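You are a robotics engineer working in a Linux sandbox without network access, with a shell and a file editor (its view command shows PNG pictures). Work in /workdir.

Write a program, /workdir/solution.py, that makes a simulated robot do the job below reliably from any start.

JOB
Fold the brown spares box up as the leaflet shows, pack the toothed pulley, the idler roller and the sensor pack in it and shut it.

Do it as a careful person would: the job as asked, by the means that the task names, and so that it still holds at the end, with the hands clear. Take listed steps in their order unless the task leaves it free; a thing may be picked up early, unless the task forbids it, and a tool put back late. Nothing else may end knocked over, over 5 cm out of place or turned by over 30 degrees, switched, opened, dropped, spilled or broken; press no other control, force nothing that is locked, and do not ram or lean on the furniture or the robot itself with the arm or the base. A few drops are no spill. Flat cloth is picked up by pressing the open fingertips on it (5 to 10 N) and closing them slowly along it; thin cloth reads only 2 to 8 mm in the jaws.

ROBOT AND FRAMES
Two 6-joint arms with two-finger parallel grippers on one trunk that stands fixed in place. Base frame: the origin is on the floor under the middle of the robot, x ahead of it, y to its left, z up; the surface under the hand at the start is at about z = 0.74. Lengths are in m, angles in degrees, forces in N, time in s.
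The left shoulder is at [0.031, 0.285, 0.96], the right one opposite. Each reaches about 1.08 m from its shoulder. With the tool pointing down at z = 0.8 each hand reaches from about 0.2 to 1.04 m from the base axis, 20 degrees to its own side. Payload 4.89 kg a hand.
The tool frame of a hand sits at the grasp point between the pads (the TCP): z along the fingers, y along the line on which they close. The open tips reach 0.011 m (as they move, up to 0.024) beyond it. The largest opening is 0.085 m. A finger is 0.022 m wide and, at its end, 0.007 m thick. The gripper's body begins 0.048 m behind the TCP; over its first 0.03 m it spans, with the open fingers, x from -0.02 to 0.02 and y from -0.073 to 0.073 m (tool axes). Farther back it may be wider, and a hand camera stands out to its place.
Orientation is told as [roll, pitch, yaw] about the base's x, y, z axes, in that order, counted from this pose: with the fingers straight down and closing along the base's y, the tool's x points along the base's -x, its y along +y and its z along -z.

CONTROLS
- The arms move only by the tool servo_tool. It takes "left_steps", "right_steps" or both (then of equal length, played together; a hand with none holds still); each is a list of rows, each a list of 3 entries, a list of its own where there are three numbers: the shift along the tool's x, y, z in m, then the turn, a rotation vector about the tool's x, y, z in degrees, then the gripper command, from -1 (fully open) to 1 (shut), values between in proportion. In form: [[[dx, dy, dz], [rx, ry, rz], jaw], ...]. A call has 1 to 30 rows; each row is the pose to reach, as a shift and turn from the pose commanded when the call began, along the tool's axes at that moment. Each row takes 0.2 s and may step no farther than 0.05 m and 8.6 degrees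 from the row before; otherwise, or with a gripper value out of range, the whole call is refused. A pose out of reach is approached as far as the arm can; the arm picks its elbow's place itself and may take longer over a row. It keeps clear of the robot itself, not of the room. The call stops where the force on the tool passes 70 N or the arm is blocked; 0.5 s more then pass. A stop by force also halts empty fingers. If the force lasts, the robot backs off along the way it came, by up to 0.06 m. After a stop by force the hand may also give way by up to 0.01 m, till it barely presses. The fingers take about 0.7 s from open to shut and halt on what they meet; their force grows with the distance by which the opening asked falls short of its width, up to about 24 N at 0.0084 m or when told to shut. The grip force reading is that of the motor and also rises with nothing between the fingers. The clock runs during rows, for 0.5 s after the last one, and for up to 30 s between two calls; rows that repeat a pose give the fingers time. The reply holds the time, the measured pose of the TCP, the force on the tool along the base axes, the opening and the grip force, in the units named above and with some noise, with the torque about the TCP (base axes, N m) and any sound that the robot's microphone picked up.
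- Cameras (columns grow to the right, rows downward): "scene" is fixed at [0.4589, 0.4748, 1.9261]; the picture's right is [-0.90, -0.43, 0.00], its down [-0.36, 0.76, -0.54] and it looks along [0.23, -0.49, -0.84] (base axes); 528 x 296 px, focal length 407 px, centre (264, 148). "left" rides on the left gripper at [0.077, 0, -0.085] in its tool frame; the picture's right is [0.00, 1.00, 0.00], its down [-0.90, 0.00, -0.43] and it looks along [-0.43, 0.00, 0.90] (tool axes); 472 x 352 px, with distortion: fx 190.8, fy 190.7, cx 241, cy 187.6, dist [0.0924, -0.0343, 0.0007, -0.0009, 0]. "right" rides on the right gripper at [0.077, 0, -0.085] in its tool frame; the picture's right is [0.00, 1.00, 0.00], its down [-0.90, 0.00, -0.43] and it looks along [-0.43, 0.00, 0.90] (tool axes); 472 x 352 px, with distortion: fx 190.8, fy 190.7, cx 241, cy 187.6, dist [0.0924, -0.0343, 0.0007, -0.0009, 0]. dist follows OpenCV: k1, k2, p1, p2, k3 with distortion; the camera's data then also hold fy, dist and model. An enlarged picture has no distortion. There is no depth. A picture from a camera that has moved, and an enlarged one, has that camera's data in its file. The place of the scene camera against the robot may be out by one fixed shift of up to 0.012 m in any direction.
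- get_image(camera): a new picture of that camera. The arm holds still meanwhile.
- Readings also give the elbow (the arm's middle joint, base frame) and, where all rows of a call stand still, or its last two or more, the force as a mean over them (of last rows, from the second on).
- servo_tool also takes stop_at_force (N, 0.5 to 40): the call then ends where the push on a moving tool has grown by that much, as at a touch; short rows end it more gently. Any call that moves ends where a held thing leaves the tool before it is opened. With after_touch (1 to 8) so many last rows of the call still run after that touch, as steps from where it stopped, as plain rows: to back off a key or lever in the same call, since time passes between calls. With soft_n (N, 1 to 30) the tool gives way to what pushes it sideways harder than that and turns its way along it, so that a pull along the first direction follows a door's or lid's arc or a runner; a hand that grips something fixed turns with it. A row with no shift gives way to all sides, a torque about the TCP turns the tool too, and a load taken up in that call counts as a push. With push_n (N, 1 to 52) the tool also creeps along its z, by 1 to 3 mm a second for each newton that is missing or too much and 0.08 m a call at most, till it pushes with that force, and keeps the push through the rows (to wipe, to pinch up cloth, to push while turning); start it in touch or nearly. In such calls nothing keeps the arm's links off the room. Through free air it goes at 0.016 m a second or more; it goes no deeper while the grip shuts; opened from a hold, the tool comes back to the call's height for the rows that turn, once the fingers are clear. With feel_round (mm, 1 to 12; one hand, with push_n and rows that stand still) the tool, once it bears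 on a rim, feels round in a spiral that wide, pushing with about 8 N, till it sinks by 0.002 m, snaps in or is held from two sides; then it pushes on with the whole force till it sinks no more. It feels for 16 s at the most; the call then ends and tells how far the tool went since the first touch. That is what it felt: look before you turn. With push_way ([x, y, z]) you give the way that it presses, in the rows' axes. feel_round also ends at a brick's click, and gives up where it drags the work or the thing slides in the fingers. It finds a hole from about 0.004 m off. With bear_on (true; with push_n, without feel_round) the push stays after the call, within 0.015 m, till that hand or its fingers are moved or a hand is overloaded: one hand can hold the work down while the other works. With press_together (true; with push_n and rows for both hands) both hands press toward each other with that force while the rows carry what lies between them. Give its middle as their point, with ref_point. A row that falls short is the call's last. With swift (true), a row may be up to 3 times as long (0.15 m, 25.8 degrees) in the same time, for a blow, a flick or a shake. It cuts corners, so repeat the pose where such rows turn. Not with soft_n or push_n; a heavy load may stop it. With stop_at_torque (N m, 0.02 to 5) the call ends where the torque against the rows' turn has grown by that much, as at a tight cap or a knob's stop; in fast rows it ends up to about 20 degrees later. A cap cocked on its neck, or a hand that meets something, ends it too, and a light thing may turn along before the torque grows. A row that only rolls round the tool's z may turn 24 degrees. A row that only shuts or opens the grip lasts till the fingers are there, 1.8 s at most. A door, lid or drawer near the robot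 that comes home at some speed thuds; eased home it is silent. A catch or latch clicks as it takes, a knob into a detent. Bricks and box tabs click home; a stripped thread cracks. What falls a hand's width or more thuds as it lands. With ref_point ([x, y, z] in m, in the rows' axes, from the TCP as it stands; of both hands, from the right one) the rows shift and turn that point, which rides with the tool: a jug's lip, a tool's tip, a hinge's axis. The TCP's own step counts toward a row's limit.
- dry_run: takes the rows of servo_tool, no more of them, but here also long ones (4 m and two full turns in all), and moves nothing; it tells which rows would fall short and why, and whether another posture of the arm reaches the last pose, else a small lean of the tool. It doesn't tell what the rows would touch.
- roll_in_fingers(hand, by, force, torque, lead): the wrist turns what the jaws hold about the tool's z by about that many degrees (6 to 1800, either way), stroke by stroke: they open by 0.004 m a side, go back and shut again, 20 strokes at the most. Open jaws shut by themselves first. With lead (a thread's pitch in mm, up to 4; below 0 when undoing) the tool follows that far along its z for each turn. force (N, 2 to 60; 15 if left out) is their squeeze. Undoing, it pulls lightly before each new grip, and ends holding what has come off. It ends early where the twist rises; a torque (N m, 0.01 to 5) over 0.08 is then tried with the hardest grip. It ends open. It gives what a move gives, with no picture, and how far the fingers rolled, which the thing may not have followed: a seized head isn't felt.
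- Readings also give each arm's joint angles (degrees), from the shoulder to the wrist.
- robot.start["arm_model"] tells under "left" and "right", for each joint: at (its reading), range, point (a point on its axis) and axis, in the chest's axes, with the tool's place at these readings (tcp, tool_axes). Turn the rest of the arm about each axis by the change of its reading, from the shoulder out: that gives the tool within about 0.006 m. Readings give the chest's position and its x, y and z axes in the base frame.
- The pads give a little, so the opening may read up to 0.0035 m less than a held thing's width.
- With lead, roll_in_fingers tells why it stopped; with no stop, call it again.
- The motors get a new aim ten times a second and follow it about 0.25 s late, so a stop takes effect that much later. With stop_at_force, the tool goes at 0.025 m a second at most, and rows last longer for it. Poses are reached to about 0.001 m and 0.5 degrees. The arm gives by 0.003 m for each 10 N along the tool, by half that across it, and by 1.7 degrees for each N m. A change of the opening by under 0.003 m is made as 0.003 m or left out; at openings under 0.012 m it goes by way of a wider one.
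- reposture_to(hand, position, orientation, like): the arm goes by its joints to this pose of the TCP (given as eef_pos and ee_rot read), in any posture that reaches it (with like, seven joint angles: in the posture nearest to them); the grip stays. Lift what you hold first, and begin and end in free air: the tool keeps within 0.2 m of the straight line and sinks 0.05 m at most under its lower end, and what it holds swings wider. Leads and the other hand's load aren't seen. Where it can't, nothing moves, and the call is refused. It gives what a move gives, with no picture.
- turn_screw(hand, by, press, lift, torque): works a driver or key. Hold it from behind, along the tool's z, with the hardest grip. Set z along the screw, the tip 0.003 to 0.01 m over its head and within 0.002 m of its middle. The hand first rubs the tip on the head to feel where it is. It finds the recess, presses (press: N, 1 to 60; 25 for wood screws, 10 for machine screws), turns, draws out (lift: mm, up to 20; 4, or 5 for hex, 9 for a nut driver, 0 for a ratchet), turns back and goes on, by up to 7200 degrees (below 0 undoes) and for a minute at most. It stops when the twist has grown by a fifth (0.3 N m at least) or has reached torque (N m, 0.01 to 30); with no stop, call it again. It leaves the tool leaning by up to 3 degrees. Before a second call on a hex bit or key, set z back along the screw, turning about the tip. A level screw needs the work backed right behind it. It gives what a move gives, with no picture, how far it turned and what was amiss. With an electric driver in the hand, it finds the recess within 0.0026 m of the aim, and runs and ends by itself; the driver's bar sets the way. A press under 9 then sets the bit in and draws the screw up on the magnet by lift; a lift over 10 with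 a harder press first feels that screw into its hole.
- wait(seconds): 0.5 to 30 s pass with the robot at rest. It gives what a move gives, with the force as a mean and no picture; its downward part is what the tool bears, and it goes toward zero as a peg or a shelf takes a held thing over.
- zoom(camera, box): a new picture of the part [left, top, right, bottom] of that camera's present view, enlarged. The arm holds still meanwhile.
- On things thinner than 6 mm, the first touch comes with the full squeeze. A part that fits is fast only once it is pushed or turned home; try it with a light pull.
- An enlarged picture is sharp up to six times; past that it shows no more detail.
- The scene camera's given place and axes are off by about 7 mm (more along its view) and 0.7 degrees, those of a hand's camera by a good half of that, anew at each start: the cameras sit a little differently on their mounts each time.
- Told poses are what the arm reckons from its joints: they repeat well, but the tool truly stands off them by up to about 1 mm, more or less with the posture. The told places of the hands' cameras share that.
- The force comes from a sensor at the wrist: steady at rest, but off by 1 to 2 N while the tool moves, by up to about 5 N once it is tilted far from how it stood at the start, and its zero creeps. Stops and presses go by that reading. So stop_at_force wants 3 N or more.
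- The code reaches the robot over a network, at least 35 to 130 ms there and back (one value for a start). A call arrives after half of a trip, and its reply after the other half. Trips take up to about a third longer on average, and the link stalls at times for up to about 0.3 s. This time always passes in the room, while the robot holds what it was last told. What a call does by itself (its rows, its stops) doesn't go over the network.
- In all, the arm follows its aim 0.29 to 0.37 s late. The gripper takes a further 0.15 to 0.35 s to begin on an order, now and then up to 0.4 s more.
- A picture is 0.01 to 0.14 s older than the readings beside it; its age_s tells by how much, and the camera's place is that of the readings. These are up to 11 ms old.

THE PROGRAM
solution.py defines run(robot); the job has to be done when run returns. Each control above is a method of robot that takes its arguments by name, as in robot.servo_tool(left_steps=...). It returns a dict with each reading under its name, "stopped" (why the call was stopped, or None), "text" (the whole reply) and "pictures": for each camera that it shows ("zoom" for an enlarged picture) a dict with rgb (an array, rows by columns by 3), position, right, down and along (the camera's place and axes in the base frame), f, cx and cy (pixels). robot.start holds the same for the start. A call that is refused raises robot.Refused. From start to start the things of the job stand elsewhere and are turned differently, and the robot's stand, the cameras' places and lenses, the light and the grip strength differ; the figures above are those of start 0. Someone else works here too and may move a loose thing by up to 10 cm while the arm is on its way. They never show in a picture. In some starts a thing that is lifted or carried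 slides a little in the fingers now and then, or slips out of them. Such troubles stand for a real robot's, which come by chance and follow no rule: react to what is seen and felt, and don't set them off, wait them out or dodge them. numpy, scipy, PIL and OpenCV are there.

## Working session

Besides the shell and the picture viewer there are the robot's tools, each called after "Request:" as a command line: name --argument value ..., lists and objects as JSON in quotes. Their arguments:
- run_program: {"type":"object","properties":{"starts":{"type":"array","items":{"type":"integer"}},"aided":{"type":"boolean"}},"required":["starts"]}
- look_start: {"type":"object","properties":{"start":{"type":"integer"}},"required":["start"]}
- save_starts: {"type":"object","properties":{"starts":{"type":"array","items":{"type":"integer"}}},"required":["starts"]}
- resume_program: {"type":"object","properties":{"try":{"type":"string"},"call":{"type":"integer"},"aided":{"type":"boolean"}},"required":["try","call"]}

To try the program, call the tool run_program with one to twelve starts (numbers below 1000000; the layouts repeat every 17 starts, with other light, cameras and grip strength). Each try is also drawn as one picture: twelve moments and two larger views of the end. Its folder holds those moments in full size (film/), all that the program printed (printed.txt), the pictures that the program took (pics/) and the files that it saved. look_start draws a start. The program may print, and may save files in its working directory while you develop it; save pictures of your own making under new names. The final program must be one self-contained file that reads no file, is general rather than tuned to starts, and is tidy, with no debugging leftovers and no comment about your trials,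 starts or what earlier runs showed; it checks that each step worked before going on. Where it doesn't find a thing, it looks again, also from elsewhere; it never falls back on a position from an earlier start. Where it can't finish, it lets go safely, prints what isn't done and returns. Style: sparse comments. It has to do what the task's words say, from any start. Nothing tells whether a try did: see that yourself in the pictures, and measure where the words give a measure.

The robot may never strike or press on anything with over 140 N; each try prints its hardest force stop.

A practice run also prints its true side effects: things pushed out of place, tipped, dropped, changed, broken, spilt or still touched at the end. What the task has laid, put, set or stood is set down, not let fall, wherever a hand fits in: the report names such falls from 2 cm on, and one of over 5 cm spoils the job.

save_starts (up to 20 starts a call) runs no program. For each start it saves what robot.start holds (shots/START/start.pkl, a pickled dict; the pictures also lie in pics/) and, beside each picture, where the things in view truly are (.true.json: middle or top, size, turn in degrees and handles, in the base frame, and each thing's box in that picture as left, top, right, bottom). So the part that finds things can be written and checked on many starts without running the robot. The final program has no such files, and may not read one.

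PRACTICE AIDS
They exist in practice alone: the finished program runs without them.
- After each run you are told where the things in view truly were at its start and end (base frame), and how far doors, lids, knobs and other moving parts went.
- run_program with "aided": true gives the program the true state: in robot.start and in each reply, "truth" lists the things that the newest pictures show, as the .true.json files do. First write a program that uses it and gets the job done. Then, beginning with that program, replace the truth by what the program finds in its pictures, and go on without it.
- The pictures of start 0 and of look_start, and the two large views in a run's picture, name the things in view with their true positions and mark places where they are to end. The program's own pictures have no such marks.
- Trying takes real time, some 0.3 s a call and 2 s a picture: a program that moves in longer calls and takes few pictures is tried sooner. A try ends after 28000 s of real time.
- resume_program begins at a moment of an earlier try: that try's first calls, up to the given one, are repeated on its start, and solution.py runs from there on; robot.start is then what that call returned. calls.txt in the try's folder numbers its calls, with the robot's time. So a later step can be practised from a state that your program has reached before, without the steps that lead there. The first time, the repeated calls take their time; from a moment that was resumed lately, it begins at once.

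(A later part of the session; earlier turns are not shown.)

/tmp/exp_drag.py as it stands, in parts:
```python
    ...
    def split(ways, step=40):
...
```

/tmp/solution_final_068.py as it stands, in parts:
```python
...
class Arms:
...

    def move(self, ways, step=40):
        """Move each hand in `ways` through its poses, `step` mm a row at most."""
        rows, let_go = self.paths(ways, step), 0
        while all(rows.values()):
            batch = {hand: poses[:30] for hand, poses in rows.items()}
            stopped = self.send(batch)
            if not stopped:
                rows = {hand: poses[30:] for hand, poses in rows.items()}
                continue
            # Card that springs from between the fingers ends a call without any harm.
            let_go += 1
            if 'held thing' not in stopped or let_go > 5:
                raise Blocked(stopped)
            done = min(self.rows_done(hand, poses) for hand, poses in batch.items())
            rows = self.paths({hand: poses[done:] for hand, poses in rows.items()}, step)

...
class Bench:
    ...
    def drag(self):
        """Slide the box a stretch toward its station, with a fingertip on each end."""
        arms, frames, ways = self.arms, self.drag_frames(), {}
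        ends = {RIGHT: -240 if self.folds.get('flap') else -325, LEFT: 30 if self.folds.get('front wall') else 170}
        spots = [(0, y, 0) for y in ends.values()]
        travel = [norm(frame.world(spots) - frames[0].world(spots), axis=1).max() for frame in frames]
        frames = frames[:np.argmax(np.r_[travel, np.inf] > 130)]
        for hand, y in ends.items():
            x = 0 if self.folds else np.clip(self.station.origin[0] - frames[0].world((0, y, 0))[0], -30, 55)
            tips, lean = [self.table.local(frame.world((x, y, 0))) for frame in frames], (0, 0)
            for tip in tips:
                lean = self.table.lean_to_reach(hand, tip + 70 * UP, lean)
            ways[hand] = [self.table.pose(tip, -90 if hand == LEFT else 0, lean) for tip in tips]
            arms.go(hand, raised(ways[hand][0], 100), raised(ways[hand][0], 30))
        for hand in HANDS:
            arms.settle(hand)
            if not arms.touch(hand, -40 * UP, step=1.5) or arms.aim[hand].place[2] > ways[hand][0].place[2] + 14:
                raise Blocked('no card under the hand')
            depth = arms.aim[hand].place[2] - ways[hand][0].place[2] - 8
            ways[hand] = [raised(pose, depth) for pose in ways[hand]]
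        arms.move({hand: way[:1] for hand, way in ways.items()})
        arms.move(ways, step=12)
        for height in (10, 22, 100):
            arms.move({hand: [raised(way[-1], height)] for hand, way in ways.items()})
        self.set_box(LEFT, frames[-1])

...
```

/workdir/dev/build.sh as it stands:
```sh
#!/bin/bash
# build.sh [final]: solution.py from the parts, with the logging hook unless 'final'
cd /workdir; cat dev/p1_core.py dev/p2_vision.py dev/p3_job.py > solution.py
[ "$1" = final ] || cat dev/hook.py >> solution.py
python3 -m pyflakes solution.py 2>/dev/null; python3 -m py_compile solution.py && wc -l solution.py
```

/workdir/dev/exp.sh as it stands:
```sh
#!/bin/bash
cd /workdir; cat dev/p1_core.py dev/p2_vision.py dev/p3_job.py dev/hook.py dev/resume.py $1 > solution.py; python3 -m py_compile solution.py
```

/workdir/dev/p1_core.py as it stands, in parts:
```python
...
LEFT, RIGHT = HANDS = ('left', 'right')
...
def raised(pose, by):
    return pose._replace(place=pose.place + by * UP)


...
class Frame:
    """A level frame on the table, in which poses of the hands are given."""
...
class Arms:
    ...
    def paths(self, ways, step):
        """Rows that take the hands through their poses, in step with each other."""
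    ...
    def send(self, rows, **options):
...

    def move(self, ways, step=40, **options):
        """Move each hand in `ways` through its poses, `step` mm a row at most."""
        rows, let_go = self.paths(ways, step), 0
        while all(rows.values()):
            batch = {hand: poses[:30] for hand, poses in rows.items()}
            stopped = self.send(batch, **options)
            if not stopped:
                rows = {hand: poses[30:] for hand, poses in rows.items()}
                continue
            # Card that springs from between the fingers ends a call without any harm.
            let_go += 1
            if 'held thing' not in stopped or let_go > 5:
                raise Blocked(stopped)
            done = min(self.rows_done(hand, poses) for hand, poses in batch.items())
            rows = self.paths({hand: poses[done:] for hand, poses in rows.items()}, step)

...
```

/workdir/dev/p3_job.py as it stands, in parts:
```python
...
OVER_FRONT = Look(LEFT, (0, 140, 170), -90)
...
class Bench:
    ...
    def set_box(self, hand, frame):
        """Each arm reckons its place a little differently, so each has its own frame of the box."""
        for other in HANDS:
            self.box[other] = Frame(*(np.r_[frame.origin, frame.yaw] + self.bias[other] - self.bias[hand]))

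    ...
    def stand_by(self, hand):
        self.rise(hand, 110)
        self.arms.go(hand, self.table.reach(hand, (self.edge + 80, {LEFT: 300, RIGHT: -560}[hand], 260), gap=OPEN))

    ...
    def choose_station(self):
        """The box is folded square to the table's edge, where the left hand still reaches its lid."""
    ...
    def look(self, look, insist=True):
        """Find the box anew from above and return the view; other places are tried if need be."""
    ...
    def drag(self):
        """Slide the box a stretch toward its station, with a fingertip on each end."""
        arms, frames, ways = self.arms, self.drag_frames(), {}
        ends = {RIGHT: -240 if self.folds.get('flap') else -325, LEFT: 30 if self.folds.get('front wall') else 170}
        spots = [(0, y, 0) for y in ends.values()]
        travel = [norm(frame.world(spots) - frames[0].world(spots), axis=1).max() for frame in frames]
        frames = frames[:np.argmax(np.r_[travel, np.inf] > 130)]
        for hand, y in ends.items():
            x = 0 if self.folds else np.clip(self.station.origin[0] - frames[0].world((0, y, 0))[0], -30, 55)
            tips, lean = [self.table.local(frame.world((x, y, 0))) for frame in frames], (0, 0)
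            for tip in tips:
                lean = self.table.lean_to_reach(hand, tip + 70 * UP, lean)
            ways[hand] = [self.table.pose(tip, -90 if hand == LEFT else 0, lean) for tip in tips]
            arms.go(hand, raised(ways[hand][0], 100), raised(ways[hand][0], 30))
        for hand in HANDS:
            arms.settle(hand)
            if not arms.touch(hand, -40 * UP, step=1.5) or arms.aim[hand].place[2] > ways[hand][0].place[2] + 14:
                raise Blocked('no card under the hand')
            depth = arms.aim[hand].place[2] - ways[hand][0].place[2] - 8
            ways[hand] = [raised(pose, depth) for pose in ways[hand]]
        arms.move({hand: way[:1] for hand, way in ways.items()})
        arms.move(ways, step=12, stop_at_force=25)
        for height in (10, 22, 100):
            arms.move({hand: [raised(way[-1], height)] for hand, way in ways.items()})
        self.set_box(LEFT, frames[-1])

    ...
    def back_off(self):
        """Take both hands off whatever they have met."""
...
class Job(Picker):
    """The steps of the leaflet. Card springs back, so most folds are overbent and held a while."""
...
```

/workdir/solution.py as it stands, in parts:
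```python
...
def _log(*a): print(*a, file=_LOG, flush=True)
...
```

Request:
run_program --starts '[20402,255002,19,53]' --aided true

```text
start 20402: the program ran to its end; ended at 295 s after 172 calls; force stops 0; side effects: none; picture: runs/072_start20402/film.png
truly, at the start (base frame, m): brown spares box middle [0.596, -0.085, 0.741], turned 166.0 degrees; toothed pulley middle [0.705, 0.247, 0.75], turned 14.0 degrees; brown spares box inside top [0.595, -0.087, 0.743], turned 166.0 degrees; idler roller middle [0.585, 0.245, 0.75], turned 175.0 degrees; sensor pack middle [0.844, 0.145, 0.75], turned 96.0 degrees; brown spares box back wall middle [0.568, -0.195, 0.741], turned to -0.0 degrees (shut 90.0, open 0.0); brown spares box right back ear middle [0.454, -0.166, 0.741], turned to 0.0 degrees (shut 90.0, open 0.0); brown spares box right side middle [0.481, -0.056, 0.741], turned to -0.0 degrees (shut 90.0, open 0.0); brown spares box lid middle [0.542, -0.3, 0.741], turned to 0.0 degrees (shut 90.0, open 0.0); brown spares box right lid wing middle [0.437, -0.277, 0.741], turned to 0.0 degrees (shut 90.0, open 0.0); brown spares box left back ear middle [0.683, -0.223, 0.741], turned to 0.0 degrees (shut 90.0, open 0.0); brown spares box left side middle [0.711, -0.114, 0.741], turned to 0.0 degrees (shut 90.0, open 0.0); brown spares box left lid wing middle [0.646, -0.329, 0.741], turned to 0.0 degrees (shut 90.0, open 0.0); brown spares box front wall middle [0.623, 0.025, 0.741], turned to -0.0 degrees (shut 90.0, open 0.0); brown spares box right front ear middle [0.508, 0.053, 0.741], turned to -0.0 degrees (shut 90.0, open 0.0); brown spares box lid flap middle [0.517, -0.4, 0.741], turned to 0.0 degrees (shut 90.0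, open 0.0)
truly, at the end (base frame, m): brown spares box middle [0.569, -0.138, 0.742], turned 177.0 degrees; toothed pulley middle [0.705, 0.247, 0.75], turned 14.0 degrees; brown spares box inside top [0.569, -0.14, 0.743], turned 177.0 degrees; idler roller middle [0.585, 0.245, 0.75], turned 175.0 degrees; sensor pack middle [0.844, 0.145, 0.75], turned 96.0 degrees; brown spares box lid flap middle [0.554, -0.463, 0.741], turned to -0.0 degrees (shut 90.0, open 0.0); brown spares box lid middle [0.559, -0.359, 0.741], turned to 0.0 degrees (shut 90.0, open 0.0); brown spares box right lid wing middle [0.451, -0.358, 0.742], turned to 0.1 degrees (shut 90.0, open 0.0); brown spares box left lid wing middle [0.666, -0.368, 0.742], turned to 0.1 degrees (shut 90.0, open 0.0); brown spares box inner wall middle [0.577, 0.034, 0.741], turned to 0.1 degrees (shut 90.0, open 0.0); brown spares box wall top middle [0.576, 0.005, 0.742], turned to -0.1 degrees (shut 90.0, open 0.0); brown spares box back wall middle [0.564, -0.251, 0.741], turned to -0.0 degrees (shut 90.0, open 0.0); brown spares box front wall middle [0.575, -0.025, 0.742], turned to 0.0 degrees (shut 90.0, open 0.0); brown spares box right back ear middle [0.446, -0.245, 0.742], turned to 0.0 degrees (shut 90.0, open 0.0); brown spares box right front ear middle [0.457, -0.02, 0.742], turned to 0.0 degrees (shut 90.0, open 0.0); brown spares box left back ear middle [0.682, -0.256, 0.742], turned to 0.1 degrees (shut 90.0, open 0.0)
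truly, parts that move: brown spares box back wall turns from 90 (shut) to 0 (open) degrees: -0 at the start, -0 to -0 on the way, -0 at the end; brown spares box right back ear turns from 90 (shut) to 0 (open) degrees: 0 at the start, 0 to 0.1 on the way, 0 at the end; brown spares box right side turns from 90 (shut) to 0 (open) degrees: -0 at the start, -0 to -0 on the way, 0 at the end; brown spares box lid turns from 90 (shut) to 0 (open) degrees: 0 at the start, 0 to 0 on the way, 0 at the end; brown spares box right lid wing turns from 90 (shut) to 0 (open) degrees: 0 at the start, 0 to 0.1 on the way, 0.1 at the end; brown spares box left back ear turns from 90 (shut) to 0 (open) degrees: 0 at the start, 0 to 0.1 on the way, 0.1 at the end; brown spares box left side turns from 90 (shut) to 0 (open) degrees: 0 at the start, 0 to 0 on the way, 0 at the end; brown spares box left lid wing turns from 90 (shut) to 0 (open) degrees: 0 at the start, 0 to 0.1 on the way, 0.1 at the end

start 255002: the program ran to its end; ended at 279 s after 167 calls; force stops 0; side effects: none; picture: runs/072_start255002/film.png
truly, at the start (base frame, m): brown spares box middle [0.596, -0.085, 0.741], turned 166.0 degrees; toothed pulley middle [0.705, 0.247, 0.75], turned 14.0 degrees; brown spares box inside top [0.595, -0.087, 0.743], turned 166.0 degrees; idler roller middle [0.585, 0.245, 0.75], turned 175.0 degrees; sensor pack middle [0.844, 0.145, 0.75], turned 96.0 degrees; brown spares box back wall middle [0.568, -0.195, 0.741], turned to -0.0 degrees (shut 90.0, open 0.0); brown spares box right back ear middle [0.454, -0.166, 0.741], turned to 0.0 degrees (shut 90.0, open 0.0); brown spares box right side middle [0.481, -0.056, 0.741], turned to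 -0.0 degrees (shut 90.0, open 0.0); brown spares box lid middle [0.542, -0.3, 0.741], turned to 0.0 degrees (shut 90.0, open 0.0); brown spares box left back ear middle [0.683, -0.223, 0.741], turned to 0.0 degrees (shut 90.0, open 0.0); brown spares box right lid wing middle [0.437, -0.277, 0.741], turned to 0.0 degrees (shut 90.0, open 0.0); brown spares box left side middle [0.711, -0.114, 0.741], turned to 0.0 degrees (shut 90.0, open 0.0); brown spares box front wall middle [0.623, 0.025, 0.741], turned to -0.0 degrees (shut 90.0, open 0.0); brown spares box right front ear middle [0.508, 0.053, 0.741], turned to -0.0 degrees (shut 90.0, open 0.0); brown spares box left lid wing middle [0.646, -0.329, 0.741], turned to 0.0 degrees (shut 90.0, open 0.0); brown spares box wall top middle [0.63, 0.054, 0.741], turned to -0.0 degrees (shut 90.0, open 0.0)
truly, at the end (base frame, m): brown spares box middle [0.57, -0.144, 0.741], turned 179.0 degrees; toothed pulley middle [0.705, 0.247, 0.75], turned 14.0 degrees; brown spares box inside top [0.57, -0.145, 0.743], turned 179.0 degrees; idler roller middle [0.585, 0.245, 0.75], turned 175.0 degrees; sensor pack middle [0.844, 0.145, 0.75], turned 96.0 degrees; brown spares box lid flap middle [0.562, -0.468, 0.741], turned to -0.0 degrees (shut 90.0, open 0.0); brown spares box lid middle [0.564, -0.365, 0.742], turned to -0.0 degrees (shut 90.0, open 0.0); brown spares box right lid wing middle [0.457, -0.365, 0.742], turned to 0.1 degrees (shut 90.0, open 0.0); brown spares box left lid wing middle [0.672, -0.371, 0.742], turned to 0.1 degrees (shut 90.0, open 0.0); brown spares box inner wall middle [0.575, 0.029, 0.742], turned to 0.1 degrees (shut 90.0, open 0.0); brown spares box wall top middle [0.574, 0.0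, 0.742], turned to -0.1 degrees (shut 90.0, open 0.0); brown spares box back wall middle [0.567, -0.257, 0.741], turned to 0.0 degrees (shut 90.0, open 0.0); brown spares box right back ear middle [0.449, -0.253, 0.742], turned to 0.1 degrees (shut 90.0, open 0.0); brown spares box front wall middle [0.573, -0.03, 0.742], turned to 0.0 degrees (shut 90.0, open 0.0); brown spares box left back ear middle [0.685, -0.259, 0.742], turned to 0.1 degrees (shut 90.0, open 0.0); brown spares box right front ear middle [0.455, -0.028, 0.742], turned to 0.0 degrees (shut 90.0, open 0.0)
truly, parts that move: brown spares box back wall turns from 90 (shut) to 0 (open) degrees: -0 at the start, -0 to -0 on the way, 0 at the end; brown spares box right back ear turns from 90 (shut) to 0 (open) degrees: 0 at the start, 0 to 0.1 on the way, 0.1 at the end; brown spares box right side turns from 90 (shut) to 0 (open) degrees: -0 at the start, -0 to -0 on the way, 0 at the end; brown spares box lid turns from 90 (shut) to 0 (open) degrees: 0 at the start, 0 to 0 on the way, -0 at the end; brown spares box left back ear turns from 90 (shut) to 0 (open) degrees: 0 at the start, 0 to 0.1 on the way, 0.1 at the end; brown spares box right lid wing turns from 90 (shut) to 0 (open) degrees: 0 at the start, 0 to 0.1 on the way, 0.1 at the end; brown spares box left side turns from 90 (shut) to 0 (open) degrees: 0 at the start, 0 to 0 on the way, 0 at the end; brown spares box front wall turns from 90 (shut) to 0 (open) degrees: -0 at the start, -0 to -0 on the way, 0 at the end

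start 19: the program ran to its end; ended at 283 s after 166 calls; force stops 0; side effects: none; picture: runs/072_start19/film.png
truly, at the start (base frame, m): brown spares box middle [0.596, -0.085, 0.741], turned 166.0 degrees; toothed pulley middle [0.705, 0.247, 0.75], turned 14.0 degrees; brown spares box inside top [0.595, -0.086, 0.743], turned 166.0 degrees; idler roller middle [0.585, 0.246, 0.75], turned 175.0 degrees; sensor pack middle [0.844, 0.145, 0.75], turned 96.0 degrees; brown spares box left back ear middle [0.683, -0.222, 0.741], turned to 0.0 degrees (shut 90.0, open 0.0); brown spares box left side middle [0.711, -0.113, 0.741], turned to 0.0 degrees (shut 90.0, open 0.0); brown spares box back wall middle [0.569, -0.195, 0.741], turned to -0.0 degrees (shut 90.0, open 0.0); brown spares box left lid wing middle [0.646, -0.329, 0.741], turned to 0.0 degrees (shut 90.0, open 0.0); brown spares box left front ear middle [0.738, -0.004, 0.741], turned to -0.0 degrees (shut 90.0, open 0.0); brown spares box lid middle [0.543, -0.299, 0.741], turned to 0.0 degrees (shut 90.0, open 0.0); brown spares box front wall middle [0.623, 0.025, 0.741], turned to -0.0 degrees (shut 90.0, open 0.0); brown spares box inner wall middle [0.637, 0.083, 0.741], turned to -0.0 degrees (shut 90.0, open 0.0); brown spares box right back ear middle [0.454, -0.166, 0.741], turned to 0.0 degrees (shut 90.0, open 0.0); brown spares box right side middle [0.481, -0.056, 0.741], turned to -0.0 degrees (shut 90.0, open 0.0); brown spares box wall top middle [0.63, 0.054, 0.741], turned to -0.0 degrees (shut 90.0, open 0.0)
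truly, at the end (base frame, m): brown spares box middle [0.57, -0.146, 0.742], turned 179.0 degrees; brown spares box inside top [0.57, -0.147, 0.743], turned 179.0 degrees; sensor pack middle [0.844, 0.145, 0.75], turned 96.0 degrees; brown spares box lid flap middle [0.562, -0.47, 0.741], turned to -0.0 degrees (shut 90.0, open 0.0); brown spares box lid middle [0.564, -0.367, 0.742], turned to 0.0 degrees (shut 90.0, open 0.0); brown spares box right lid wing middle [0.457, -0.368, 0.742], turned to 0.1 degrees (shut 90.0, open 0.0); brown spares box left lid wing middle [0.672, -0.373, 0.742], turned to 0.1 degrees (shut 90.0, open 0.0); brown spares box inner wall middle [0.574, 0.027, 0.742], turned to 0.0 degrees (shut 90.0, open 0.0); brown spares box back wall middle [0.567, -0.259, 0.741], turned to 0.0 degrees (shut 90.0, open 0.0); brown spares box wall top middle [0.573, -0.002, 0.742], turned to -0.0 degrees (shut 90.0, open 0.0); brown spares box right back ear middle [0.449, -0.255, 0.742], turned to 0.0 degrees (shut 90.0, open 0.0); brown spares box left back ear middle [0.685, -0.261, 0.742], turned to 0.0 degrees (shut 90.0, open 0.0); brown spares box front wall middle [0.572, -0.032, 0.742], turned to -0.0 degrees (shut 90.0, open 0.0); brown spares box right front ear middle [0.454, -0.03, 0.742], turned to 0.0 degrees (shut 90.0, open 0.0)
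truly, parts that move: brown spares box left back ear turns from 90 (shut) to 0 (open) degrees: 0 at the start, 0 to 0 on the way, 0 at the end; brown spares box left side turns from 90 (shut) to 0 (open) degrees: 0 at the start, 0 to 0 on the way, 0 at the end; brown spares box back wall turns from 90 (shut) to 0 (open) degrees: -0 at the start, -0 to -0 on the way, 0 at the end; brown spares box left lid wing turns from 90 (shut) to 0 (open) degrees: 0 at the start, 0 to 0.1 on the way, 0.1 at the end; brown spares box left front ear turns from 90 (shut) to 0 (open) degrees: -0 at the start, -0 to -0 on the way, 0 at the end; brown spares box lid turns from 90 (shut) to 0 (open) degrees: 0 at the start, 0 to 0 on the way, 0 at the end; brown spares box front wall turns from 90 (shut) to 0 (open) degrees: -0 at the start, -0 to -0 on the way, -0 at the end; brown spares box inner wall turns from 90 (shut) to 0 (open) degrees: -0 at the start, -0 to 0.4 on the way, 0 at the end

start 53: the program ran to its end; ended at 293 s after 170 calls; force stops 0; side effects: none; picture: runs/072_start53/film.png
truly, at the start (base frame, m): brown spares box middle [0.596, -0.085, 0.741], turned 166.0 degrees; toothed pulley middle [0.705, 0.247, 0.75], turned 14.0 degrees; brown spares box inside top [0.595, -0.087, 0.743], turned 166.0 degrees; idler roller middle [0.585, 0.245, 0.75], turned 175.0 degrees; sensor pack middle [0.844, 0.145, 0.75], turned 96.0 degrees; brown spares box back wall middle [0.568, -0.195, 0.741], turned to -0.0 degrees (shut 90.0, open 0.0); brown spares box lid middle [0.542, -0.3, 0.741], turned to 0.0 degrees (shut 90.0, open 0.0); brown spares box left back ear middle [0.683, -0.223, 0.741], turned to 0.0 degrees (shut 90.0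, open 0.0); brown spares box right back ear middle [0.454, -0.166, 0.741], turned to 0.0 degrees (shut 90.0, open 0.0); brown spares box left lid wing middle [0.646, -0.329, 0.741], turned to 0.0 degrees (shut 90.0, open 0.0); brown spares box right lid wing middle [0.437, -0.277, 0.741], turned to 0.0 degrees (shut 90.0, open 0.0); brown spares box left side middle [0.711, -0.114, 0.741], turned to 0.0 degrees (shut 90.0, open 0.0); brown spares box right side middle [0.481, -0.056, 0.741], turned to -0.0 degrees (shut 90.0, open 0.0); brown spares box lid flap middle [0.517, -0.4, 0.741], turned to 0.0 degrees (shut 90.0, open 0.0); brown spares box front wall middle [0.623, 0.025, 0.741], turned to -0.0 degrees (shut 90.0, open 0.0); brown spares box left front ear middle [0.738, -0.004, 0.741], turned to -0.0 degrees (shut 90.0, open 0.0)
truly, at the end (base frame, m): brown spares box middle [0.564, -0.145, 0.742], turned 178.0 degrees; brown spares box inside top [0.564, -0.146, 0.743], turned 178.0 degrees; sensor pack middle [0.844, 0.145, 0.75], turned 96.0 degrees; brown spares box lid flap middle [0.554, -0.469, 0.742], turned to -0.0 degrees (shut 90.0, open 0.0); brown spares box lid middle [0.557, -0.366, 0.742], turned to 0.0 degrees (shut 90.0, open 0.0); brown spares box right lid wing middle [0.449, -0.366, 0.742], turned to 0.1 degrees (shut 90.0, open 0.0); brown spares box left lid wing middle [0.664, -0.372, 0.742], turned to 0.1 degrees (shut 90.0, open 0.0); brown spares box inner wall middle [0.569, 0.028, 0.741], turned to 0.1 degrees (shut 90.0, open 0.0); brown spares box wall top middle [0.568, -0.001, 0.742], turned to -0.1 degrees (shut 90.0, open 0.0); brown spares box back wall middle [0.56, -0.258, 0.741], turned to 0.0 degrees (shut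 90.0, open 0.0); brown spares box right back ear middle [0.442, -0.253, 0.742], turned to 0.0 degrees (shut 90.0, open 0.0); brown spares box left back ear middle [0.678, -0.261, 0.742], turned to 0.0 degrees (shut 90.0, open 0.0); brown spares box front wall middle [0.567, -0.031, 0.742], turned to 0.0 degrees (shut 90.0, open 0.0); brown spares box right front ear middle [0.449, -0.028, 0.742], turned to 0.0 degrees (shut 90.0, open 0.0)
truly, parts that move: brown spares box back wall turns from 90 (shut) to 0 (open) degrees: -0 at the start, -0 to -0 on the way, 0 at the end; brown spares box lid turns from 90 (shut) to 0 (open) degrees: 0 at the start, 0 to 0 on the way, 0 at the end; brown spares box left back ear turns from 90 (shut) to 0 (open) degrees: 0 at the start, 0 to 0.1 on the way, 0 at the end; brown spares box right back ear turns from 90 (shut) to 0 (open) degrees: 0 at the start, 0 to 0.1 on the way, 0 at the end; brown spares box left lid wing turns from 90 (shut) to 0 (open) degrees: 0 at the start, 0 to 0.1 on the way, 0.1 at the end; brown spares box right lid wing turns from 90 (shut) to 0 (open) degrees: 0 at the start, 0 to 0.2 on the way, 0.1 at the end; brown spares box left side turns from 90 (shut) to 0 (open) degrees: 0 at the start, 0 to 0 on the way, 0 at the end; brown spares box right side turns from 90 (shut) to 0 (open) degrees: -0 at the start, -0 to -0 on the way, -0 at the end
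```

```bash
cd /workdir && cp /tmp/solution_final_068.py solution.py; for d in runs/072_*; do echo $d; grep '^DRAG' $d/log.txt | cut -c1-250; done
```

```text
runs/072_start19
DRAG 0 fwd [594.5 -84.7] -14.0 ok
DRAG 0 back [ 573.6 -143.6] -2.1 stopped in row 3 (left hand): the force on the tool changed by as much l[567.6  29.6 742.4] F[0.9 0.2 0. ]  r[ 562.4 -466.4  742.6] F[-0.4  1.   2.6]
DRAG 1 fwd [ 575.5 -141.9] -2.7 ok
DRAG 1 back [ 568.  -149.1] -0.8 stopped in row 6 (left hand): the force on the tool changed by as much l[576.3  31.6 742.1] F[0.7 1.1 2.1]  r[ 557.2 -464.7  742.4] F[0.1 1.6 3.5]
DRAG 2 fwd [ 572.1 -141.1] -2.5 ok
DRAG 2 back [ 566.9 -148.2] -0.7 stopped in row 4 (left hand): the force on the tool changed by as much l[567.8  24.8 742.3] F[ 1.2 -0.3  1.3]  r[ 561.7 -470.5  742.5] F[-1.   1.6  3.7]
DRAG 3 fwd [ 570.2 -145.6] -1.4 ok
DRAG 3 back [ 565.4 -148.7] -0.4 stopped in row 5 (left hand): the force on the tool changed by as much l[570.8  26.4 742.2] F[1.5 1.  3.9]  r[ 560.5 -469.5  742.7] F[-0.1  1.1  1.8]
runs/072_start20402
DRAG 0 fwd [596.6 -84.5] -14.1 stopped in row 14 (left hand): the force on the tool changed by as muc l[533.3  71.8 743. ] F[-0.1 -0.4  0.5]  r[ 605.4 -422.9  742.6] F[-1.1 -1.2  4.1]
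DRAG 0 back [570.7 -98.1] -1.7 stopped in row 3 (left hand): the force on the tool changed by as much l[569.1  74.4 743. ] F[ 0.9  0.  -0.6]  r[ 559.3 -421.5  742.7] F[-1.3  0.4  2.9]
DRAG 1 fwd [575.4 -95.7] -3.3 stopped in row 12 (left hand): the force on the tool changed by as muc l[539.3  67.5 743.2] F[-0.3 -0.4  0. ]  r[ 566.9 -427.   742.7] F[ 0.1 -0.9  1.9]
DRAG 1 back [ 567.7 -104.4] -0.9 stopped in row 4 (left hand): the force on the tool changed by as much l[577.  71. 743.] F[-0.1  0.1  0.3]  r[ 554.4 -424.3  742.7] F[-0.7  0.5  1.5]
DRAG 2 fwd [575.1 -98.7] -3.7 stopped in row 13 (left hand): the force on the tool changed by as muc l[538.3  53.  743. ] F[-0.5  0.4  0.2]  r[ 570.8 -442.6  742.6] F[ 0.7 -0.6  2.3]
DRAG 2 back [ 566.7 -119.6] -0.7 stopped in row 3 (left hand): the force on the tool changed by as much l[564.9  52.2 742.9] F[-0.7 -0.1  0.4]  r[ 561.  -443.9  742.4] F[-1.1  1.7  4.3]
DRAG 3 fwd [ 570.1 -117.2] -1.5 ok
DRAG 3 back [ 563.9 -147.1] -0.5 stopped in row 6 (left hand): the force on the tool changed by as much l[576.   34.2 743.1] F[ 0.1  0.8 -0.6]  r[ 555.3 -463.1  743. ] F[0.4 0.4 1.5]
runs/072_start255002
DRAG 0 fwd [595.7 -85. ] -14.2 stopped in row 13 (left hand): the force on the tool changed by as muc l[536.4  80.5 743. ] F[ 0.5 -1.7  2. ]  r[ 611.  -414.2  742.8] F[ 0.1 -0.9 -0.8]
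DRAG 0 back [572.7 -90.2] -1.8 stopped in row 4 (left hand): the force on the tool changed by as much l[575.7  81.4 743.1] F[ 0.5 -1.5  1. ]  r[ 558.8 -414.2  743.1] F[-0.4  0.4  0.2]
DRAG 1 fwd [578.8 -88. ] -4.0 ok
DRAG 1 back [ 569.  -145.9] -1.1 stopped in row 5 (left hand): the force on the tool changed by as much l[570.5  29.3 742.9] F[-0.2 -0.6  1.9]  r[ 560.8 -466.5  742.9] F[-0.6  0.6  2.4]
DRAG 2 fwd [ 572.9 -139.9] -2.4 ok
DRAG 2 back [ 567.  -148.7] -0.6 stopped in row 4 (left hand): the force on the tool changed by as much l[567.9  24.2 743.2] F[ 0.1 -1.7  1.5]  r[ 561.6 -471.1  742.7] F[-0.1  0.8  2.7]
DRAG 3 fwd [ 569.9 -144.8] -1.4 ok
DRAG 3 back [ 566.3 -148.8] -0.4 stopped in row 4 (left hand): the force on the tool changed by as much l[568.9  25.2 743.2] F[ 0.4 -0.6  0.8]  r[ 561.8 -470.6  742.8] F[-0.7  0.1  3.2]
runs/072_start53
DRAG 0 fwd [596.7 -85.2] -14.1 stopped in row 20 (left hand): the force on the tool changed by as muc l[528.3  32.  743.1] F[-0.2  0.   1. ]  r[ 597.8 -462.5  743. ] F[ 0.3 -2.6  2.1]
DRAG 0 back [ 566.6 -135.9] -1.9 stopped in row 3 (left hand): the force on the tool changed by as much l[565.8  39.5 743. ] F[-0.4  0.2  0.7]  r[ 554.6 -456.4  743.1] F[-0.8 -0.4  0.2]
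DRAG 1 fwd [ 571.1 -130.8] -3.2 ok
DRAG 1 back [ 562.  -148.4] -1.0 stopped in row 4 (left hand): the force on the tool changed by as much l[564.   23.7 742.8] F[0.9 1.4 2.8]  r[ 556.3 -471.4  742.8] F[-1.6 -0.2  2.1]
DRAG 2 fwd [ 565.1 -146.2] -1.7 ok
DRAG 2 back [ 559.5 -149.1] -0.4 stopped in row 4 (left hand): the force on the tool changed by as much l[564.9  25.1 743.1] F[0.4 0.6 0.6]  r[ 555.7 -470.4  743.1] F[-0.6  0.   0.2]
DRAG 3 fwd [ 564.2 -144.8] -1.7 ok
DRAG 3 back [ 559.9 -149.7] -0.5 stopped in row 5 (left hand): the force on the tool changed by as much l[566.3  26.1 743.1] F[0.3 0.6 1.5]  r[ 554.2 -469.1  743.1] F[-1.2 -0.5  0.9]
```

```bash
cd /workdir && python3 - <<'EOF'
p='dev/p3_job.py'; s=open(p).read()
open(p,'w').write(s.replace("arms.move(ways, step=12, stop_at_force=25)","arms.move(ways, step=12)"))
p='dev/p1_core.py'; s=open(p).read()
open(p,'w').write(s.replace("def move(self, ways, step=40, **options):","def move(self, ways, step=40):").replace("self.send(batch, **options)","self.send(batch)"))
EOF
dev/build.sh final; cmp solution.py /tmp/solution_final_068.py && echo same
cat > /tmp/exp_drag6.py <<'EOF'
def run(robot):
    j = Job(robot); _JOB.append(j); _N[0] = 27
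    j.set_box(LEFT, Frame(596.5, -84.4, 740, -14.0)); j.edge = 454; j.left_end = 454; j.choose_station()
    j.mount[LEFT] = np.array([-0.6, -5.5, 9.3, 0.2, 0.1, 0.2, -0.1])
    forward = j.drag_frames; arms = j.arms; move = arms.move; cfg = {}; trips = []
    def back():
        (x, y, z), yaw = j.box[LEFT].origin, j.box[LEFT].yaw
        return [Frame(x + (605 - x) * t, y + (-74 - y) * t, z, yaw + (-17 - yaw) * t) for t in np.linspace(0, 1, 10)]
    def guarded(ways, step=40):
        if step != 12: return move(ways, step)
        ways = {h: [raised(p, cfg['ease']) for p in w] for h, w in ways.items()}
        move({h: w[:1] for h, w in ways.items()})
        rows = arms.paths(ways, step); i = 0
        while i < len(rows[LEFT]) - 1:
            s = arms.send({h: r[i:i + 30] for h, r in rows.items()}, stop_at_force=cfg['limit'])
            if not s: break
            if not cfg.get('said'): cfg['said'] = 1; _log('DRAG', s)
            trips.append(s[15:30]); i += int(s.split()[3])
            i = min(i, len(rows[LEFT]) - 1); move({h: [r[i]] for h, r in rows.items()}, 12.1)
    arms.move = guarded
    for limit, ease in ((40, 0), (32, 0), (25, 0), (25, 3), (18, 3)):
        cfg.update(limit=limit, ease=ease)
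        for i in range(3):
            for name, frames in (('fwd', forward), ('back', back)):
                j.drag_frames = frames; b = j.box[LEFT]; trips.clear()
                try: j.drag()
                except Blocked as e: trips.append(str(e)[:80]); j.back_off()
                _log('DRAG', limit, ease, name, b.origin[:2], round(b.yaw, 1), trips)
                j.stand_by(RIGHT); j.look(OVER_FRONT)
EOF
dev/exp.sh /tmp/exp_drag6.py
```

```text
1464 solution.py
same
```

Request:
resume_program --try "065_start20402" --call 27 --aided false

```text
start 20402: the program ran to its end; ended at 1069 s after 624 calls; force stops 2, the hardest at 70 N; side effects: none; picture: runs/073_start20402/film.png
truly, at the start (base frame, m): brown spares box middle [0.596, -0.085, 0.741], turned 166.0 degrees; toothed pulley middle [0.705, 0.247, 0.75], turned 14.0 degrees; brown spares box inside top [0.595, -0.087, 0.743], turned 166.0 degrees; idler roller middle [0.585, 0.245, 0.75], turned 175.0 degrees; sensor pack middle [0.844, 0.145, 0.75], turned 96.0 degrees; brown spares box back wall middle [0.568, -0.195, 0.741], turned to -0.0 degrees (shut 90.0, open 0.0); brown spares box right back ear middle [0.454, -0.166, 0.741], turned to 0.0 degrees (shut 90.0, open 0.0); brown spares box right side middle [0.481, -0.056, 0.741], turned to -0.0 degrees (shut 90.0, open 0.0); brown spares box lid middle [0.542, -0.3, 0.741], turned to 0.0 degrees (shut 90.0, open 0.0); brown spares box right lid wing middle [0.437, -0.277, 0.741], turned to 0.0 degrees (shut 90.0, open 0.0); brown spares box left back ear middle [0.683, -0.223, 0.741], turned to 0.0 degrees (shut 90.0, open 0.0); brown spares box left side middle [0.711, -0.114, 0.741], turned to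 0.0 degrees (shut 90.0, open 0.0); brown spares box left lid wing middle [0.646, -0.329, 0.741], turned to 0.0 degrees (shut 90.0, open 0.0); brown spares box front wall middle [0.623, 0.025, 0.741], turned to -0.0 degrees (shut 90.0, open 0.0); brown spares box right front ear middle [0.508, 0.053, 0.741], turned to -0.0 degrees (shut 90.0, open 0.0); brown spares box lid flap middle [0.517, -0.4, 0.741], turned to 0.0 degrees (shut 90.0, open 0.0)
truly, at the end (base frame, m): brown spares box middle [0.596, -0.082, 0.742], turned 165.0 degrees; toothed pulley middle [0.705, 0.247, 0.75], turned 14.0 degrees; brown spares box inside top [0.596, -0.084, 0.743], turned 165.0 degrees; idler roller middle [0.585, 0.245, 0.75], turned 175.0 degrees; sensor pack middle [0.844, 0.145, 0.75], turned 96.0 degrees; brown spares box wall top middle [0.633, 0.056, 0.742], turned to -0.1 degrees (shut 90.0, open 0.0); brown spares box inner wall middle [0.64, 0.085, 0.741], turned to 0.1 degrees (shut 90.0, open 0.0); brown spares box front wall middle [0.625, 0.027, 0.742], turned to -0.0 degrees (shut 90.0, open 0.0); brown spares box left front ear middle [0.739, -0.003, 0.742], turned to 0.0 degrees (shut 90.0, open 0.0); brown spares box right front ear middle [0.511, 0.057, 0.742], turned to 0.1 degrees (shut 90.0, open 0.0); brown spares box left side middle [0.711, -0.112, 0.742], turned to 0.2 degrees (shut 90.0, open 0.0); brown spares box right side middle [0.482, -0.052, 0.742], turned to 0.0 degrees (shut 90.0, open 0.0); brown spares box lid flap middle [0.514, -0.396, 0.742], turned to 0.0 degrees (shut 90.0, open 0.0); brown spares box back wall middle [0.568, -0.192, 0.741], turned to 0.0 degrees (shut 90.0, open 0.0); brown spares box left back ear middle [0.682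, -0.221, 0.742], turned to 0.0 degrees (shut 90.0, open 0.0); brown spares box right back ear middle [0.454, -0.161, 0.742], turned to 0.0 degrees (shut 90.0, open 0.0)
truly, parts that move: brown spares box back wall turns from 90 (shut) to 0 (open) degrees: -0 at the start, -0 to -0 on the way, 0 at the end; brown spares box right back ear turns from 90 (shut) to 0 (open) degrees: 0 at the start, 0 to 0.1 on the way, 0 at the end; brown spares box right side turns from 90 (shut) to 0 (open) degrees: -0 at the start, -0 to 0.1 on the way, 0 at the end; brown spares box lid turns from 90 (shut) to 0 (open) degrees: 0 at the start, -0.1 to 0 on the way, -0 at the end; brown spares box right lid wing turns from 90 (shut) to 0 (open) degrees: 0 at the start, 0 to 0.3 on the way, 0.3 at the end; brown spares box left back ear turns from 90 (shut) to 0 (open) degrees: 0 at the start, 0 to 0.1 on the way, 0 at the end; brown spares box left side turns from 90 (shut) to 0 (open) degrees: 0 at the start, 0 to 0.2 on the way, 0.2 at the end; brown spares box left lid wing turns from 90 (shut) to 0 (open) degrees: 0 at the start, 0 to 0.3 on the way, 0.3 at the end
```

```bash
cd /workdir && cp /tmp/solution_final_068.py solution.py; grep '^DRAG' runs/073_*/log.txt | cut -c1-260
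```

```text
DRAG stopped in row 14 (right hand): the force on the tool passed its limit at 70 N (the readings are from after the stop); the commanded pose is now the measured one
DRAG 40 0 fwd [596.5 -84.4] -14.0 ['14 (right hand)']
DRAG 40 0 back [ 570.2 -145.7] -2.0 ['10 (left hand):']
DRAG 40 0 fwd [596.1 -84.5] -14.6 ['14 (right hand)']
DRAG 40 0 back [ 570.7 -145.6] -2.3 []
DRAG 40 0 fwd [595.2 -85.7] -14.1 []
DRAG 40 0 back [ 569.1 -145.5] -2.0 []
DRAG 32 0 fwd [594.5 -84.2] -14.0 []
DRAG 32 0 back [ 569.7 -145. ] -2.1 ['5 (left hand): ', '5 (left hand): ']
DRAG 32 0 fwd [595.8 -80.7] -14.7 []
DRAG 32 0 back [ 571.7 -146.1] -2.3 ['5 (left hand): ', '3 (left hand): ']
DRAG 32 0 fwd [597.  -81.7] -15.0 []
DRAG 32 0 back [ 570.4 -145.7] -2.1 ['5 (left hand): ', '4 (left hand): ', '2 (left hand): ']
DRAG 25 0 fwd [596.5 -82.8] -14.9 ['13 (left hand):']
DRAG 25 0 back [ 569.1 -149.3] -2.0 ['5 (left hand): ', '5 (left hand): ', '3 (left hand): ', '3 (left hand): ']
DRAG 25 0 fwd [597.3 -78.8] -15.5 []
DRAG 25 0 back [ 567.4 -145.2] -1.8 ['5 (left hand): ', '3 (left hand): ', '3 (left hand): ', '2 (left hand): ']
DRAG 25 0 fwd [598.9 -80.1] -15.6 ['17 (left hand):']
DRAG 25 0 back [ 566.6 -147.8] -1.5 ['4 (left hand): ', '3 (left hand): ', '4 (left hand): ', '3 (left hand): ', '3 (left hand): ']
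DRAG 25 3 fwd [599.  -79.7] -15.6 []
DRAG 25 3 back [ 570.5 -143.9] -2.3 ['8 (left hand): ', '2 (left hand): ']
DRAG 25 3 fwd [597.7 -82.9] -14.8 []
DRAG 25 3 back [ 572.7 -144.2] -2.7 ['3 (left hand): ', '4 (left hand): ', '3 (left hand): ']
DRAG 25 3 fwd [595.9 -84.1] -14.7 []
DRAG 25 3 back [ 571.6 -144.7] -2.4 ['5 (left hand): ', '3 (left hand): ', '2 (left hand): ']
DRAG 18 3 fwd [595.2 -82.9] -14.4 ['10 (left hand):', '8 (left hand): ']
DRAG 18 3 back [ 570.8 -145. ] -1.9 ['3 (left hand): ', '2 (left hand): ', '3 (left hand): ', '2 (left hand): ']
DRAG 18 3 fwd [594.3 -80.4] -14.6 ['14 (left hand):']
DRAG 18 3 back [ 572.  -146.6] -2.3 ['3 (left hand): ', '3 (left hand): ', '3 (left hand): ']
DRAG 18 3 fwd [593.8 -83. ] -14.2 ['14 (left hand):']
DRAG 18 3 back [ 570.3 -146.6] -2.1 ['4 (left hand): ', '3 (left hand): ', '3 (left hand): ', '2 (left hand): ']
```

```bash
cd /workdir && cmp solution.py /tmp/solution_final_068.py && echo same && wc -l solution.py && ls && cat dev/sum.sh
```

```text
same
1464 solution.py
__pycache__
dev
pics
runs
shots
solution.py
start0
#!/bin/bash
# sum.sh RUN: step results that failed, last result
for d in /workdir/runs/$1*; do echo "$(basename $d): $(grep -c '\-> True' $d/log.txt) ok; $(tail -c 200 $d/printed.txt | head -c 0)$(grep -o 'Stopped: [^.]*' $d/printed.txt)"; grep -E -- '-> (False|EXC)' $d/log.txt | cut -c1-170 | sed 's/^/    /'; done
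```

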